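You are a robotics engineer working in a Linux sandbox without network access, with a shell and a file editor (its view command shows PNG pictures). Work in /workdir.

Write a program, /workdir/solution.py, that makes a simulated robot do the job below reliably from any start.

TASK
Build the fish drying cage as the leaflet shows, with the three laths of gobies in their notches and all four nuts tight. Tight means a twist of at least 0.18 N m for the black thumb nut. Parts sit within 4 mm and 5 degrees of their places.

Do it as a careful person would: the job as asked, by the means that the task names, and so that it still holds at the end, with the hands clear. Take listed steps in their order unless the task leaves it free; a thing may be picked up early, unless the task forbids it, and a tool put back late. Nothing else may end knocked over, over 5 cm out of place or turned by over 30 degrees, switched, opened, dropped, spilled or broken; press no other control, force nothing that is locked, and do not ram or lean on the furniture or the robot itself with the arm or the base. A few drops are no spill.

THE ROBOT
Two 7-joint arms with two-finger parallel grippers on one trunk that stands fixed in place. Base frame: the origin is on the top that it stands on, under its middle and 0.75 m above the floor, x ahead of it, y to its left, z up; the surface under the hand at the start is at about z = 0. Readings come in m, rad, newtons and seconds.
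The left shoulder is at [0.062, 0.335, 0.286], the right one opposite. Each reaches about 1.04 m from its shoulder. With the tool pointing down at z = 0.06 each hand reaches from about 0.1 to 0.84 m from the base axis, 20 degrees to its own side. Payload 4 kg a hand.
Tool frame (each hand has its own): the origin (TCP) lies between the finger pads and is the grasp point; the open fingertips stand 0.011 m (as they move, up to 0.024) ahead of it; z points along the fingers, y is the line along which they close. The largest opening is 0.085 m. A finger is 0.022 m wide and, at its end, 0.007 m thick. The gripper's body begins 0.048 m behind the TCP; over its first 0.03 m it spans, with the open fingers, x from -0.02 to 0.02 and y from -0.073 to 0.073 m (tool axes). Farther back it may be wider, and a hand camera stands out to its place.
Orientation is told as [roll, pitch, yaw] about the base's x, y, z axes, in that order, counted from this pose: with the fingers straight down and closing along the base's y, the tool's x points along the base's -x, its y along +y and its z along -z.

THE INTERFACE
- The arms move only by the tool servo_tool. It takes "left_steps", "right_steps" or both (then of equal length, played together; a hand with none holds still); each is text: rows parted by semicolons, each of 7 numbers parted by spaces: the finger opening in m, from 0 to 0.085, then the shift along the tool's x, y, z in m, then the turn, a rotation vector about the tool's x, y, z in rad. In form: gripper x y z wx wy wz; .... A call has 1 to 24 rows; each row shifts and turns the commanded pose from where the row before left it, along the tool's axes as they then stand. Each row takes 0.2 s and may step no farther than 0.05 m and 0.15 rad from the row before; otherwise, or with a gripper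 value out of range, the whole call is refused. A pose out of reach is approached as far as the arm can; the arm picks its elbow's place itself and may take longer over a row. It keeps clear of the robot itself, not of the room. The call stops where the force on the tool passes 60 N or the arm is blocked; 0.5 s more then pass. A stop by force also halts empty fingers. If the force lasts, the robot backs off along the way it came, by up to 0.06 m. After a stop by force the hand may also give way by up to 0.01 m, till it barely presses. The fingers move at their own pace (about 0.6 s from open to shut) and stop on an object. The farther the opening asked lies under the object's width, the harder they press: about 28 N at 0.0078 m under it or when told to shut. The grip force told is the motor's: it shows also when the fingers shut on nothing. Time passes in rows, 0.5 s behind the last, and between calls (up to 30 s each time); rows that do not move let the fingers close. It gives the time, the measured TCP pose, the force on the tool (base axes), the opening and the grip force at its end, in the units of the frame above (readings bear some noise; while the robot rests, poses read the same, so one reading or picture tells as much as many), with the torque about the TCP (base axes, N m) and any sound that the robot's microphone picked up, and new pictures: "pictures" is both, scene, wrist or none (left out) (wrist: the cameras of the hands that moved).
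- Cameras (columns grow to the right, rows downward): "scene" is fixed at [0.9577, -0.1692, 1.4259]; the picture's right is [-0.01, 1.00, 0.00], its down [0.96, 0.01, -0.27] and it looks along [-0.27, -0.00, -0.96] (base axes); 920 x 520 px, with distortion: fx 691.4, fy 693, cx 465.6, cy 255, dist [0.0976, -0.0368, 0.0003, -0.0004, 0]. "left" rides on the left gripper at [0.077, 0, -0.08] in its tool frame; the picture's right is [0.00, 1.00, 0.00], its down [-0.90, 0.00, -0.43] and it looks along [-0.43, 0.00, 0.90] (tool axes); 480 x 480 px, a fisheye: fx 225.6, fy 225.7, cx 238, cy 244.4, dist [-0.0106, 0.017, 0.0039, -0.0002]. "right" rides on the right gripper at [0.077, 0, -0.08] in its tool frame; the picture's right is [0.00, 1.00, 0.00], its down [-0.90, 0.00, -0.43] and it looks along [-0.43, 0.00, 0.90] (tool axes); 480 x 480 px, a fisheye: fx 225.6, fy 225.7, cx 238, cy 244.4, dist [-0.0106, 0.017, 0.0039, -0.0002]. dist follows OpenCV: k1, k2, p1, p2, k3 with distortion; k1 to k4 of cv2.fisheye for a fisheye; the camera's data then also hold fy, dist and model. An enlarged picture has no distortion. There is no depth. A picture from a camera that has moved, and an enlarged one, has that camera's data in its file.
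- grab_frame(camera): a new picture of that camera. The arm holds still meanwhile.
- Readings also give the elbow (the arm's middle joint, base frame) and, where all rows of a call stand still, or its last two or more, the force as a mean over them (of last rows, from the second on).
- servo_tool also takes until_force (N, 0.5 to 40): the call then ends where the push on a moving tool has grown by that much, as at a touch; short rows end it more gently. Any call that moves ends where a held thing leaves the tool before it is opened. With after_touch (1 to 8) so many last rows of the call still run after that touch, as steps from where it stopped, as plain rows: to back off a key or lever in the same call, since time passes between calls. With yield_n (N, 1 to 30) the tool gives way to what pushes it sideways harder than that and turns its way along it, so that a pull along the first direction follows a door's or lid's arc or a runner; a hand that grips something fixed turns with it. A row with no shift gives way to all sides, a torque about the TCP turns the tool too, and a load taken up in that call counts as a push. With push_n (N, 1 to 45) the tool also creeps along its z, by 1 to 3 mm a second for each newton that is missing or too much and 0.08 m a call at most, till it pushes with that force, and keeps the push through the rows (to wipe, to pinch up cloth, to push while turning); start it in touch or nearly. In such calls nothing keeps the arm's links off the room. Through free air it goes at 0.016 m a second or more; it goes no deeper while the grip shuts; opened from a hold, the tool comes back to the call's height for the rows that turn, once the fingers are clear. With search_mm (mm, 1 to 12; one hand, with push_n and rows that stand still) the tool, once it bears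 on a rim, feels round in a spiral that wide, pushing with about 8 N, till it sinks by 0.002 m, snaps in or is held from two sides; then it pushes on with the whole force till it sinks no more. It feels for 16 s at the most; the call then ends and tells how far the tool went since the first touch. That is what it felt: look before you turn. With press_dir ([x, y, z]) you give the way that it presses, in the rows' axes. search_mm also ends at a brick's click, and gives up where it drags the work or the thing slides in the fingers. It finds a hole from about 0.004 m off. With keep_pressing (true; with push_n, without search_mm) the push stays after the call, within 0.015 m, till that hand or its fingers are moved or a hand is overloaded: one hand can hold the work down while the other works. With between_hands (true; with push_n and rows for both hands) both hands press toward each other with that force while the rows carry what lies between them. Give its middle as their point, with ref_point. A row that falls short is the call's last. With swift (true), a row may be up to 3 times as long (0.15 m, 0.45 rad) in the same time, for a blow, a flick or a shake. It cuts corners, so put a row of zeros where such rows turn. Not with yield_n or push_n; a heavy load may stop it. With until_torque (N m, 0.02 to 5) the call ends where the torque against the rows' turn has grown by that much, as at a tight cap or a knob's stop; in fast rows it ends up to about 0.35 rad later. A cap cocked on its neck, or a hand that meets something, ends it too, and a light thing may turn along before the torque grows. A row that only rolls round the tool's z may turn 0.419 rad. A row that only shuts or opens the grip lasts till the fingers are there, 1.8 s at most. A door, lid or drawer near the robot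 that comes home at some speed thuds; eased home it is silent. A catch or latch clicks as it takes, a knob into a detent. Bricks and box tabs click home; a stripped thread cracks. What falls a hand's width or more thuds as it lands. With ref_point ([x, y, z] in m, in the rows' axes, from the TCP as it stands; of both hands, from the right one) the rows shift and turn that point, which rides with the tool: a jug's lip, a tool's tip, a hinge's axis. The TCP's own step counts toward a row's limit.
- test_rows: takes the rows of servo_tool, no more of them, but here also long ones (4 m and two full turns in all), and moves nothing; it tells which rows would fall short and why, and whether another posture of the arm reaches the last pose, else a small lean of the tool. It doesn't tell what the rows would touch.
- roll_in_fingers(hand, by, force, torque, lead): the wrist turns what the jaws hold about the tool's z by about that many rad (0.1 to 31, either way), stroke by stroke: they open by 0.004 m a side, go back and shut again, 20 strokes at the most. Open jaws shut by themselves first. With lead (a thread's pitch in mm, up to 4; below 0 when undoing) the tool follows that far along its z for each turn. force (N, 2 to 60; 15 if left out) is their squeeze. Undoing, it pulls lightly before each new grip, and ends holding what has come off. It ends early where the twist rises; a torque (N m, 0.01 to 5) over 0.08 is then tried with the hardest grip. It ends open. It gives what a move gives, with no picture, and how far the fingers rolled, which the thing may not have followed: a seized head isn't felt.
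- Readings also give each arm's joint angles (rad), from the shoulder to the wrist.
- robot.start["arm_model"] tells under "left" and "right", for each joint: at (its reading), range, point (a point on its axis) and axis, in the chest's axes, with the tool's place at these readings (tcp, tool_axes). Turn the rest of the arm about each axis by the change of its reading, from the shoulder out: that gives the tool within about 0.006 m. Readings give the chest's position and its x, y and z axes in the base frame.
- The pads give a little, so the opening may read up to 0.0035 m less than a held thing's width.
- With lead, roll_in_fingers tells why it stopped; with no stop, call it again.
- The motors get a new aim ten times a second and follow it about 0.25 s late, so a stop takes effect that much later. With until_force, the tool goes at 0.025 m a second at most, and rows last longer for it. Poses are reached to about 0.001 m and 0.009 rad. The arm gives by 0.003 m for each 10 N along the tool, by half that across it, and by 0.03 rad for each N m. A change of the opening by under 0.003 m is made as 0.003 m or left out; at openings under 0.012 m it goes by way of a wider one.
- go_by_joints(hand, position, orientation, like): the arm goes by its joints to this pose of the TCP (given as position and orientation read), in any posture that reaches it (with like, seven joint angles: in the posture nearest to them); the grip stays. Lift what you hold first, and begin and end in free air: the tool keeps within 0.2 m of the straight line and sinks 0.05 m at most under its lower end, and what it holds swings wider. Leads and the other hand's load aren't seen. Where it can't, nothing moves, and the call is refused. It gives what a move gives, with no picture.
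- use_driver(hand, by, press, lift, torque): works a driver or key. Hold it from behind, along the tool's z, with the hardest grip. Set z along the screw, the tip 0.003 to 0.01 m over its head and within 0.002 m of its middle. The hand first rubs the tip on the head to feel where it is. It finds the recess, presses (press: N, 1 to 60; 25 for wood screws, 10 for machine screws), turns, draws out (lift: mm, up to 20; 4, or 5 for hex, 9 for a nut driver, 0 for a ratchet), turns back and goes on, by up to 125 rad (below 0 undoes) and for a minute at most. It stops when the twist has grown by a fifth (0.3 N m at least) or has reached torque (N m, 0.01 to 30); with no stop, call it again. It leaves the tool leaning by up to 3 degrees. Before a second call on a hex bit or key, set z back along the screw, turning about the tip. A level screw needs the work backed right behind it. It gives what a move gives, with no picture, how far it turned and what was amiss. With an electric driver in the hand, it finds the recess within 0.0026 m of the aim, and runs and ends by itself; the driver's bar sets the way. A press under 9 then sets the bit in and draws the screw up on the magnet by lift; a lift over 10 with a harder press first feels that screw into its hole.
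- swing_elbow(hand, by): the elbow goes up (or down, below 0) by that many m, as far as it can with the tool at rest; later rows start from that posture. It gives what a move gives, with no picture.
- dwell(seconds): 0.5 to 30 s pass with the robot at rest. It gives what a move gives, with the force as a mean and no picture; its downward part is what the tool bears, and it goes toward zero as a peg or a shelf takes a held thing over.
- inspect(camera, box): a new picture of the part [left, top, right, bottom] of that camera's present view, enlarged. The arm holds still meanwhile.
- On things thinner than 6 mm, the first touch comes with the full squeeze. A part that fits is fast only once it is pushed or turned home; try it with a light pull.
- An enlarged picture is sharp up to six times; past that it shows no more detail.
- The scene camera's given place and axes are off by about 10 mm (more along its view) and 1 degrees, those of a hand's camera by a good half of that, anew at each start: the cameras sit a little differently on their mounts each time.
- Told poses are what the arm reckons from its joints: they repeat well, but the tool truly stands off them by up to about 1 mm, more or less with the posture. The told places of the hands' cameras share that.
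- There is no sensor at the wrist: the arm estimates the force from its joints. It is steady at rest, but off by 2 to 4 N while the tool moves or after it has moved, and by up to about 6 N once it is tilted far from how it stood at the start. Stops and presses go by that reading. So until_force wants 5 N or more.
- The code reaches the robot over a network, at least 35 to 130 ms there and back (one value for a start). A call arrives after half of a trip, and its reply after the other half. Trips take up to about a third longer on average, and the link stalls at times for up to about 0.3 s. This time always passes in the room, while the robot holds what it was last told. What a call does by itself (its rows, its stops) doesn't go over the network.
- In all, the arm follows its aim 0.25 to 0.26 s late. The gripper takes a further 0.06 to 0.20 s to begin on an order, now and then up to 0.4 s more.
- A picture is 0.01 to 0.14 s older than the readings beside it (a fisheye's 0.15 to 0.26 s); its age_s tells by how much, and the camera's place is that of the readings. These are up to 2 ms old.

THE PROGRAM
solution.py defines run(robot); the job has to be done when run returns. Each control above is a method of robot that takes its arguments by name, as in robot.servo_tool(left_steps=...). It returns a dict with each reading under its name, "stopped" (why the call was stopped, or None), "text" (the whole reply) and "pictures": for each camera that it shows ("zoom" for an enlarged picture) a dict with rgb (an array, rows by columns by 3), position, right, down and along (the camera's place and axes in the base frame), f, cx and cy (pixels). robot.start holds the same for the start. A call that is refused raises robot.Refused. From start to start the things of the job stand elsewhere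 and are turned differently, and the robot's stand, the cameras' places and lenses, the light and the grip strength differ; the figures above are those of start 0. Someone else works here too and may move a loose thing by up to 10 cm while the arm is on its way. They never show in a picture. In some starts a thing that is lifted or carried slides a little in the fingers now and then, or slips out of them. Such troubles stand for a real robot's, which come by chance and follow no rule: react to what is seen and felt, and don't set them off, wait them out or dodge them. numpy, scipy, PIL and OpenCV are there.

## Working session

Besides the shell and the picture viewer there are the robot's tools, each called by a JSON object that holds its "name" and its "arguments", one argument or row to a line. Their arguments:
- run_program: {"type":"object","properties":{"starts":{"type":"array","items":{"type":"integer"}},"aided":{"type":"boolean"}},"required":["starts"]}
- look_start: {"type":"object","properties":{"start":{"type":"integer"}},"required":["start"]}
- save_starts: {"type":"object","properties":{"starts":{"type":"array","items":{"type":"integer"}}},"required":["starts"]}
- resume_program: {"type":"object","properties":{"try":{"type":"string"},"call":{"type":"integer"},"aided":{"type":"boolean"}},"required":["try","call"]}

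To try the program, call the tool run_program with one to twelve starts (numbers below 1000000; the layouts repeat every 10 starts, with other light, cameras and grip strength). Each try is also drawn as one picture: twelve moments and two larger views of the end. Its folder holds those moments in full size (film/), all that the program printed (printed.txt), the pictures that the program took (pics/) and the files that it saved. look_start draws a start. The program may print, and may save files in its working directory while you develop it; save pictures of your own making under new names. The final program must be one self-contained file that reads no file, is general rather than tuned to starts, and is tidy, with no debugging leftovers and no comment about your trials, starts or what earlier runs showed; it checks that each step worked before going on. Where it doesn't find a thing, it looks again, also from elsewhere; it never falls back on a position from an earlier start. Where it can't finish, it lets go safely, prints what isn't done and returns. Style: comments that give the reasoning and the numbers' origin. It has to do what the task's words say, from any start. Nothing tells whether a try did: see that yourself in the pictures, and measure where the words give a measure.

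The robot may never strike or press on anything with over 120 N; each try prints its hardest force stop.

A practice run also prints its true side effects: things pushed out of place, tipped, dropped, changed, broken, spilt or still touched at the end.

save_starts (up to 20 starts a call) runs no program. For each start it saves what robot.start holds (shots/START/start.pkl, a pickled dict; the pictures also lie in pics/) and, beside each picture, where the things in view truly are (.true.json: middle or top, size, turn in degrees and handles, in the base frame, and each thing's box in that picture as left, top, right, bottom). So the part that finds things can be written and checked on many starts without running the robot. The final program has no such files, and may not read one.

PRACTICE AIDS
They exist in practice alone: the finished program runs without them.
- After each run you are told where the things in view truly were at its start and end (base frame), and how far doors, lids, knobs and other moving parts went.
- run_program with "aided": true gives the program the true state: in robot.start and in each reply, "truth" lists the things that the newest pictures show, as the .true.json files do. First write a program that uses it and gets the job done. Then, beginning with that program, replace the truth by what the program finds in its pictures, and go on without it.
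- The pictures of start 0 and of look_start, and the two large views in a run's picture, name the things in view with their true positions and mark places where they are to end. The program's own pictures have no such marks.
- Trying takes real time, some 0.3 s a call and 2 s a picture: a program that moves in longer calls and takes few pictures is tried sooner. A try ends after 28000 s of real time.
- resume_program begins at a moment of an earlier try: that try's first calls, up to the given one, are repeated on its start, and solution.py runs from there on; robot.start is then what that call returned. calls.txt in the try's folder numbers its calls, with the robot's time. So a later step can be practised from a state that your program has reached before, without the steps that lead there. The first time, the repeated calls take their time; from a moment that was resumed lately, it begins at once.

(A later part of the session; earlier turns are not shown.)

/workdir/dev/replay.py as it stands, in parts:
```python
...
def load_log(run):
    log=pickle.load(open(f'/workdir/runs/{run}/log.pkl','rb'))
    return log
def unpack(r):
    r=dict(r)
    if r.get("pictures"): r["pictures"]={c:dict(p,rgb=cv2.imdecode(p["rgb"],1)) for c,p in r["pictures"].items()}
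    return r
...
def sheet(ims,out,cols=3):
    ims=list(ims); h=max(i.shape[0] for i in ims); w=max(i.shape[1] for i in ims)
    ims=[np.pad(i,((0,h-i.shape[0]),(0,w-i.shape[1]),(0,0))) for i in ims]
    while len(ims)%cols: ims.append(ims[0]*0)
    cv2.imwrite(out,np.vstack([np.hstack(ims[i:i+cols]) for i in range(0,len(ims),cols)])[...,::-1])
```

```bash
cd /workdir && grep -h "roll" runs/012_start0/notes.txt runs/013_start0/notes.txt | cut -c1-330 | head -24; cat runs/013_start0/printed.txt | tail -3 | cut -c1-300; cat dev/dims.json | head -c 1500; echo; grep -n "rack\|stand" -i dev/*.py | grep -v "^dev/sol.py" | head -10; grep -l "def rack_shape" runs/*/solution.py | tail -1; python3 -c "import cv2;print(cv2.__version__, hasattr(cv2,'createLineSegmentDetector'))"
```

```text
[-0.2  0.7 -0.5  1.8 -1.3  1.1  2.4]
None
real s 178 cpu 26 {'servo_tool': 109, 'go_by_joints': 9, 'grab_frame': 21, 'inspect': 14} calls 97
{"gw": 7.378809990526917, "gd": 5.975663749507712, "hole": 7.412635897020927, "pw": 24.0, "bx": 472.96944430663075, "by": -175.0111096000258, "bl": 243.78018280644298, "bw": 173.39186252377635, "bh": 19.6810051402885, "rx": 64.99085430208407, "ry": 100.01242916388665, "rh": 178.197531513793, "rd": 6.060859244276333, "tl": 149.72222237131672, "tw": 89.27840120367198, "th": 1.6386965301205816, "fi": 13.0, "fw": 4.0, "fl": 22.0, "fh": 5.0, "rt": 8.835029609794047, "rhole": 9.100628019794485, "hl": 68.77982165794423, "hw": 15.500602093689148, "rfx": 64.99152564568044, "rfy": 99.99158417049864, "nd": 28.207303782124118, "nhole": 6.588446699213254, "ll": 146.99480254381146, "lw": 8.048018648904266, "lh": 7.653815044437111, "kl": 119.82577360568632, "kh": 7.179188175679385, "lz": 123.36551689775936, "pl": 185.91602694262835, "ps": 115.88553888284028, "ph": 133.20005405750038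, "pt": 5.989078645995269, "fr": 15.85670961714049, "frt": 15.65010778874621, "frtl": 24.62134296813933, "frb": 16.177089345314183, "nw": 10.719597192721249, "ndp": 8.895409390223836, "nsp": 55.00076301689888, "rk": 66.0, "rkw": 8.0, "rkz": 115.0, "ml0": 3.623272026146462, "ml1": 0.7027026450915032, "ml2": -6.634421296888953, "ml3": -3.153014507511162, "ml4": 3.912420044554919, "ml5": -3.532347057475426, "mr0": -8.118842666084339, "mr1": 0.40531144737601343, "mr2": 2.0061836938649824, "mr3": 0.4720681420560836, "mr4": -7.223570671464173, "mr5": 16.885970990264756, "j0_0": -0.32645799231702105, "j0_1": 0.102987379
dev/slide.py:11:                c=[t for t in r['truth'] if any(w in t['name'] for w in('post','panel','lath','roof','nut')) and 'stand' not in t['name'] and 'rack' not in t['name']]
runs/008_start9/solution.py
4.12.0 True
```

```bash
cd /workdir && grep -h "roll_in" -A1 runs/011_start*/notes.txt | cut -c1-260 | head -24; sed -n '/def rack_shape/,/^def fingertip/p' runs/008_start9/solution.py; python3 - <<'EOF'
import sys; sys.path.insert(0,'/workdir/dev')
from replay import *
log=load_log('014_start20')
print(sorted({t['name'] for n,k,r in log for t in (r.get('truth') or [])}))
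r=log[0][2]; print({k:v for k,v in r['pictures']['scene'].items() if k!='rgb'}); print(r['arm_model']['right']['range'])
EOF
ls runs/014_start28/film | head -20; ls runs/014_start28/pics | head -5
```

```text
   call 387 roll_in_fingers STOP None | t: 552.8 / fingers rolled: 15.359 / strokes: 6
   roll [ 407.7 -276.5  200.8] [-0.3 -0.6 -0.2]
   call 388 roll_in_fingers STOP None | t: 624.4 / fingers rolled: 15.708 / strokes: 6
   roll [ 406.8 -276.4  198.6] [ 0.  -0.3  0.1]
   call 389 roll_in_fingers STOP the twist at the wrist rose to the torque asked for | t: 675.0 / fingers rolled: 6.946 / strokes: 5 / stopped: the twist at the wrist rose to the torque asked for
   roll [ 407.3 -276.4  196.8] [-0.9 -0.5  0. ]
--
   call 412 roll_in_fingers STOP the grip shut on nothing | t: 720.0 / heard: thud / fingers rolled: 3.491 / strokes: 2 / stopped: the grip shut on nothing
   roll [ 539.7 -276.9  211.2] [-0.4  0.   0.3]
--
   call 435 roll_in_fingers STOP None | t: 806.5 / fingers rolled: 16.232 / strokes: 6
   roll [536.  -76.2 201.4] [ 0.3  0.1 -0.5]
   call 436 roll_in_fingers STOP None | t: 877.6 / fingers rolled: 15.708 / strokes: 6
   roll [536.6 -75.9 198.8] [-0.9 -0.8  0.4]
   call 437 roll_in_fingers STOP the twist at the wrist rose to the torque asked for | t: 930.8 / fingers rolled: 8.831 / strokes: 5 / stopped: the twist at the wrist rose to the torque asked for
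   roll [536.4 -75.6 197.1] [-0.8 -0.9 -1.7]
--
   call 461 roll_in_fingers STOP None | t: 1026.0 / fingers rolled: 16.581 / strokes: 6
   roll [406.7 -76.2 202.6] [-0.8 -0.3 -0.6]
   call 462 roll_in_fingers STOP None | t: 1086.6 / fingers rolled: 12.566 / strokes: 5
   roll [406.2 -76.  200. ] [-1.7  0.6  0.2]
   call 463 roll_in_fingers STOP the twist at the wrist rose to the torque asked for | t: 1155.3 / fingers rolled: 11.868 / strokes: 6 / stopped: the twist at the wrist rose to the torque asked for
   roll [405.5 -75.8 197.3] [-1.3  0.2 -0.8]
--
def rack_shape():
    """Two rails on four legs; its origin lies between the rails' tops."""
    s = Shape()
    for x in (-66, 66):
        s.box((x - 5, -64, -8), (x + 5, 64, 0))
        for y in (-58, 58):
            s.box((x - 5, y - 5, -RACK_HEIGHT), (x + 5, y + 5, 0))
    return s.finish()


def stand_shape():
    """The four blocks that keep a waiting panel upright."""
    s = Shape()
    for x, y in itertools.product((-35, 35), (-9.5, 9.5)):
        s.box((x - 7, y - 5, 0), (x + 7, y + 5, 30))
    return s.finish()


def fingertip(opening):
['black thumb nut', 'cage roof', 'grooved post', 'lath of gobies', 'long gauze panel', 'short gauze panel']
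{'position': array([ 0.7698, -0.0116,  1.0989]), 'right': array([-0.2883,  0.9575,  0.    ]), 'down': array([ 0.9421,  0.2837, -0.1788]), 'along': array([-0.1712, -0.0516, -0.9839]), 'f': 553.2, 'cx': 465.6, 'cy': 255.0, 'fy': 554.5, 'dist': array([ 0.0976, -0.0368,  0.0003, -0.0004,  0.    ]), 'model': 'radial', 'age_s': 0.062}
[[-3.05433, 3.05433], [-2.19911, 2.19911], [-3.05433, 3.05433], [0.03491, 2.53073], [-3.05433, 3.05433], [-2.04204, 2.04204], [-3.05433, 3.05433]]
00_0s.png
01_23s.png
02_59s.png
03_78s.png
04_99s.png
05_125s.png
06_154s.png
07_191s.png
08_233s.png
09_273s.png
10_325s.png
11_373s.png
000_left.json
000_left.png
000_right.json
000_right.png
000_scene.json
```

```bash
cd /workdir && python3 - <<'EOF'
import sys; sys.path.insert(0,'/workdir/dev')
from replay import *
log=load_log('014_start28')
ims=[unpack(r)['pictures'] for n,k,r in log[:22] if n=='grab_frame']
ims=[list(p.values())[0]['rgb'] for p in ims]
sheet(ims[:8],'/tmp/a.jpg',4)
EOF
```

```text
(no output)
```

View /tmp/a.jpg

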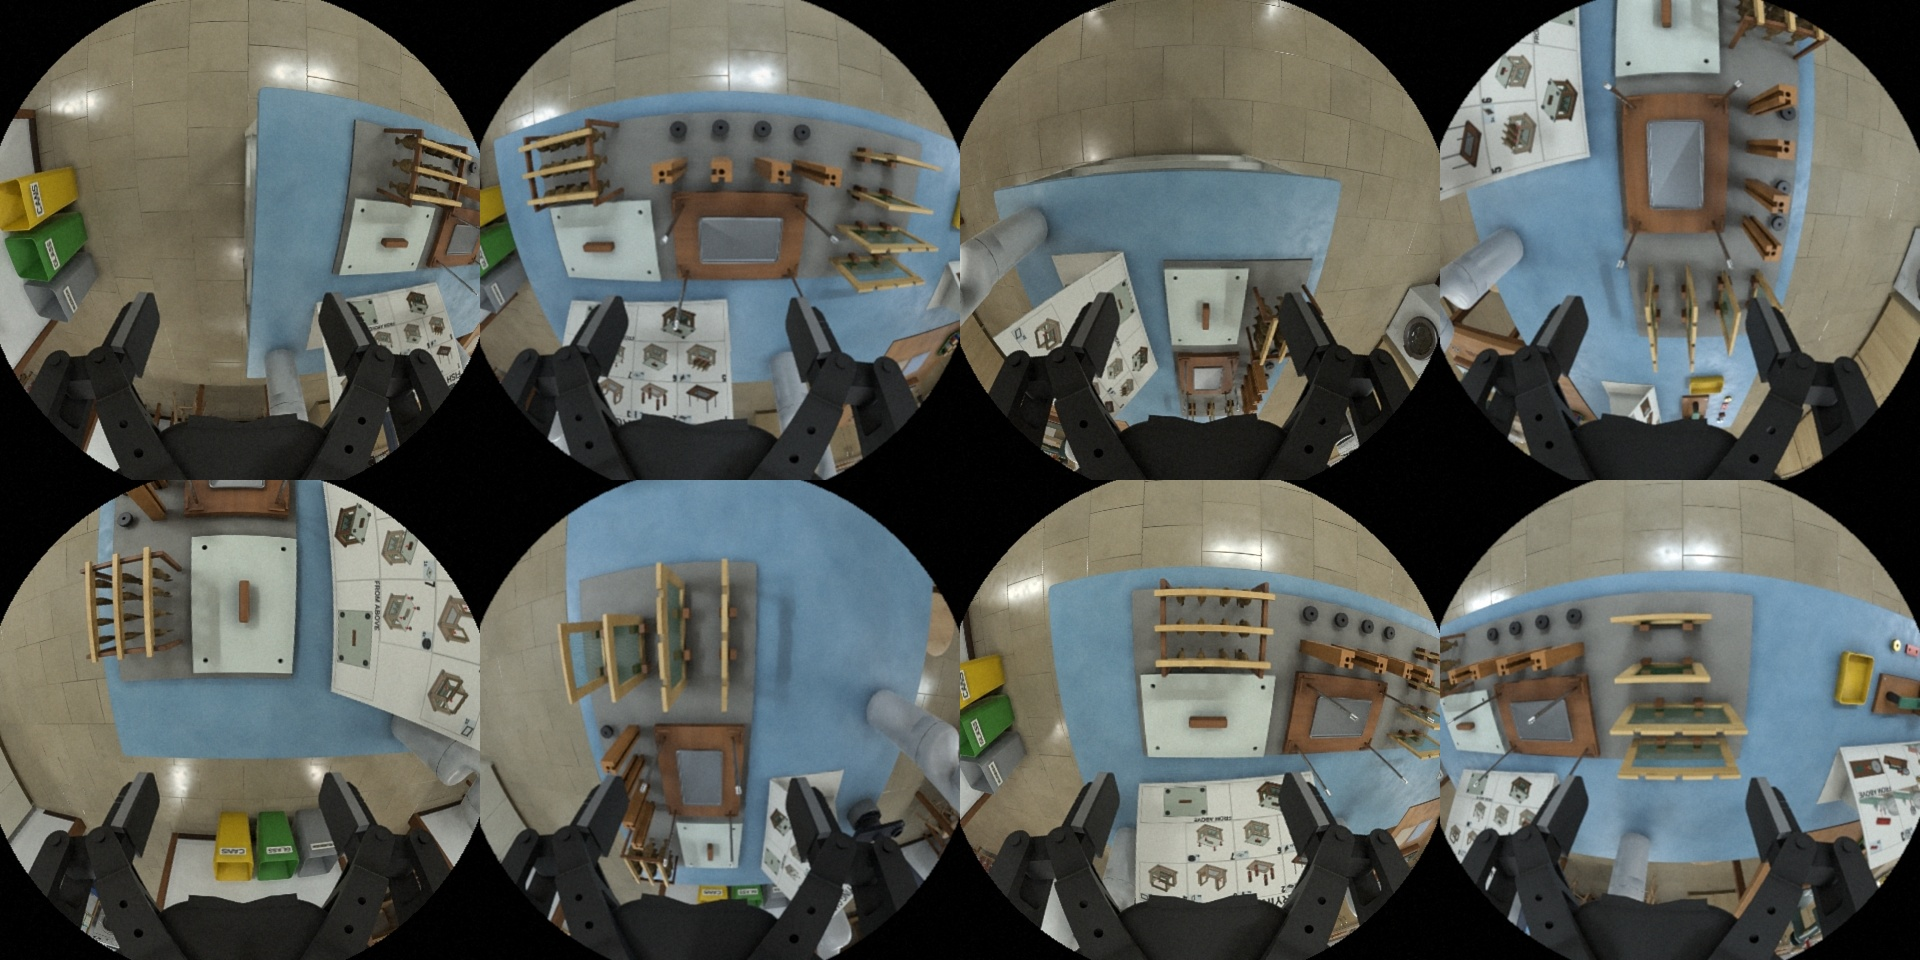

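```bash
cd /workdir && for s in 22 25 26 30; do echo "== $s"; grep -v "^      " runs/014_start$s/notes.txt | awk '/pick post/{p=1} /pick short/{p=0} p' | grep "peck\|hover\|home\|placed" | sed 's/stopped in row.*tool got/STOP/; s/share.*slid \[[^]]*\]//; s/share.*pads.*-> /pads /; s/\] \[.*$/]/' | cut -c1-120 | awk '/hover/{if(n>1)print b; b=""; n=0} /peck/{n++} {b=b"\n"$0} END{if(n>1)print b}'; done
```

```text
== 22

#102 hover pads [-1.1 -0.  -0.6 -7.9  0.3  0.4] seat [ 0.4 -1.2  0.  -0.  -0.   4.3]
#108    peck STOP  at [ 0.4 -0.5 -0.5 -3.1 -0.6  3.6]
#120    peck None  at [ 0.4  0.9 -8.9 -3.6 -1.2  3.4]
   home STOP [ 0.3  1.2 -0.2 -1.5 -1.   6.4]
#128    placed share 0.94 [ 1.1  2.1 -0.5  4.8 -2.1  5. ]
== 25

#38 hover pads [-0.4  0.3  0.2  3.4  0.2  0.3] seat [ 0.1 -1.3  0.   0.   0.   4.4]
#44    peck STOP  at [-0.3  0.3 -0.2 -0.4 -1.4 -1.3]
#52    peck None  at [ 0.5  0.2 -8.3  2.6 -1.3 -1.3]
   home None [ 0.3  1.1  0.1 -0.6 -2.2 -2.1]
#60    placed share 0.95 [-0.4 -0.3  0.7 -7.5  1.9 -1.7]

#110 hover pads [-0.4  0.2 -0.6  3.7 -1.8 -0.4] seat [ 0.1 -0.2 -0.  -0.  -0.   6. ]
#120    peck STOP  at [ 0.7  0.5  0.3 -2.1  3.   0.6]
#128    peck STOP  at [ 0.7  0.1  0.2 -2.1  3.7  0.6]
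#136    peck STOP  at [ 0.7  0.3  0.4 -2.   4.6  0.5]
#150    peck None  at [-0.5  0.5 -8.5 -2.9 -3.6  0.8]
   home STOP [-1.6  0.5  0.4 -3.5 -1.5 -1.1]
#158    placed share 0.98 [-1.4 -0.2  0.1 -3.5 -0.7  1.3]
== 26

#70 hover pads [ 1.5  0.2 -0.8 -2.5  2.5  0.4] seat [  0.1   1.9   0.    0.   -0.  -12.6]
#76    peck STOP  at [ 0.3  0.8  0.1  2.5 -1.4  3.4]
#88    peck STOP  at [ 0.2  1.  -0.1  3.2 -1.   3.6]
#96    peck STOP  at [ 0.1  0.7 -0.1  2.7 -1.5  3.7]
#104    peck None  at [ 0.4 -0.7 -8.6 -4.5 -0.1  0.5]
   home None [-0.3 -1.3 -0.1 -3.4  0.3 -0.3]
#112    placed share 0.98 [-0.3 -0.8  0.4  2.5  0.1  2. ]
== 30

#100 hover pads [ 0.6  0.2  0.1  6.6  4.  -1.1] seat [-0.1  0.4 -0.  -0.   0.  -2.2]
#106    peck STOP  at [ 1.  -0.1 -0.4 -4.6  0.7 -0.7]
#116    peck STOP  at [ 1.  -0.2 -0.4  3.9 -2.1 -0.8]
#124    peck None  at [-0.2 -0.  -8.2 -4.6 -0.2 -0.8]
   home None [-0.8  0.4 -0.3  2.6 -0.2  0.1]
#132    placed share 0.97 [-0.8 -0.6  0.2 -2.8 -0.4 -1.7]

#149 hover pads [ 1.2  0.3 -0.8  7.  -3.4 -0.5] seat [ 0.9  0.3  0.1  0.  -0.   4. ]
#155    peck STOP  at [ 0.6 -0.   0.7 -1.9 -0.8 -1.7]
#165    peck None  at [ 0.1 -0.6 -8.3 -3.8 -1.8 -1.1]
   home STOP [ 0.2 -0.8  0.6 -4.8 -7.4  0.6]
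#173    placed share 0.92 [ 0.6  0.5  0.7  1.4 -8.9 -0. ]
```

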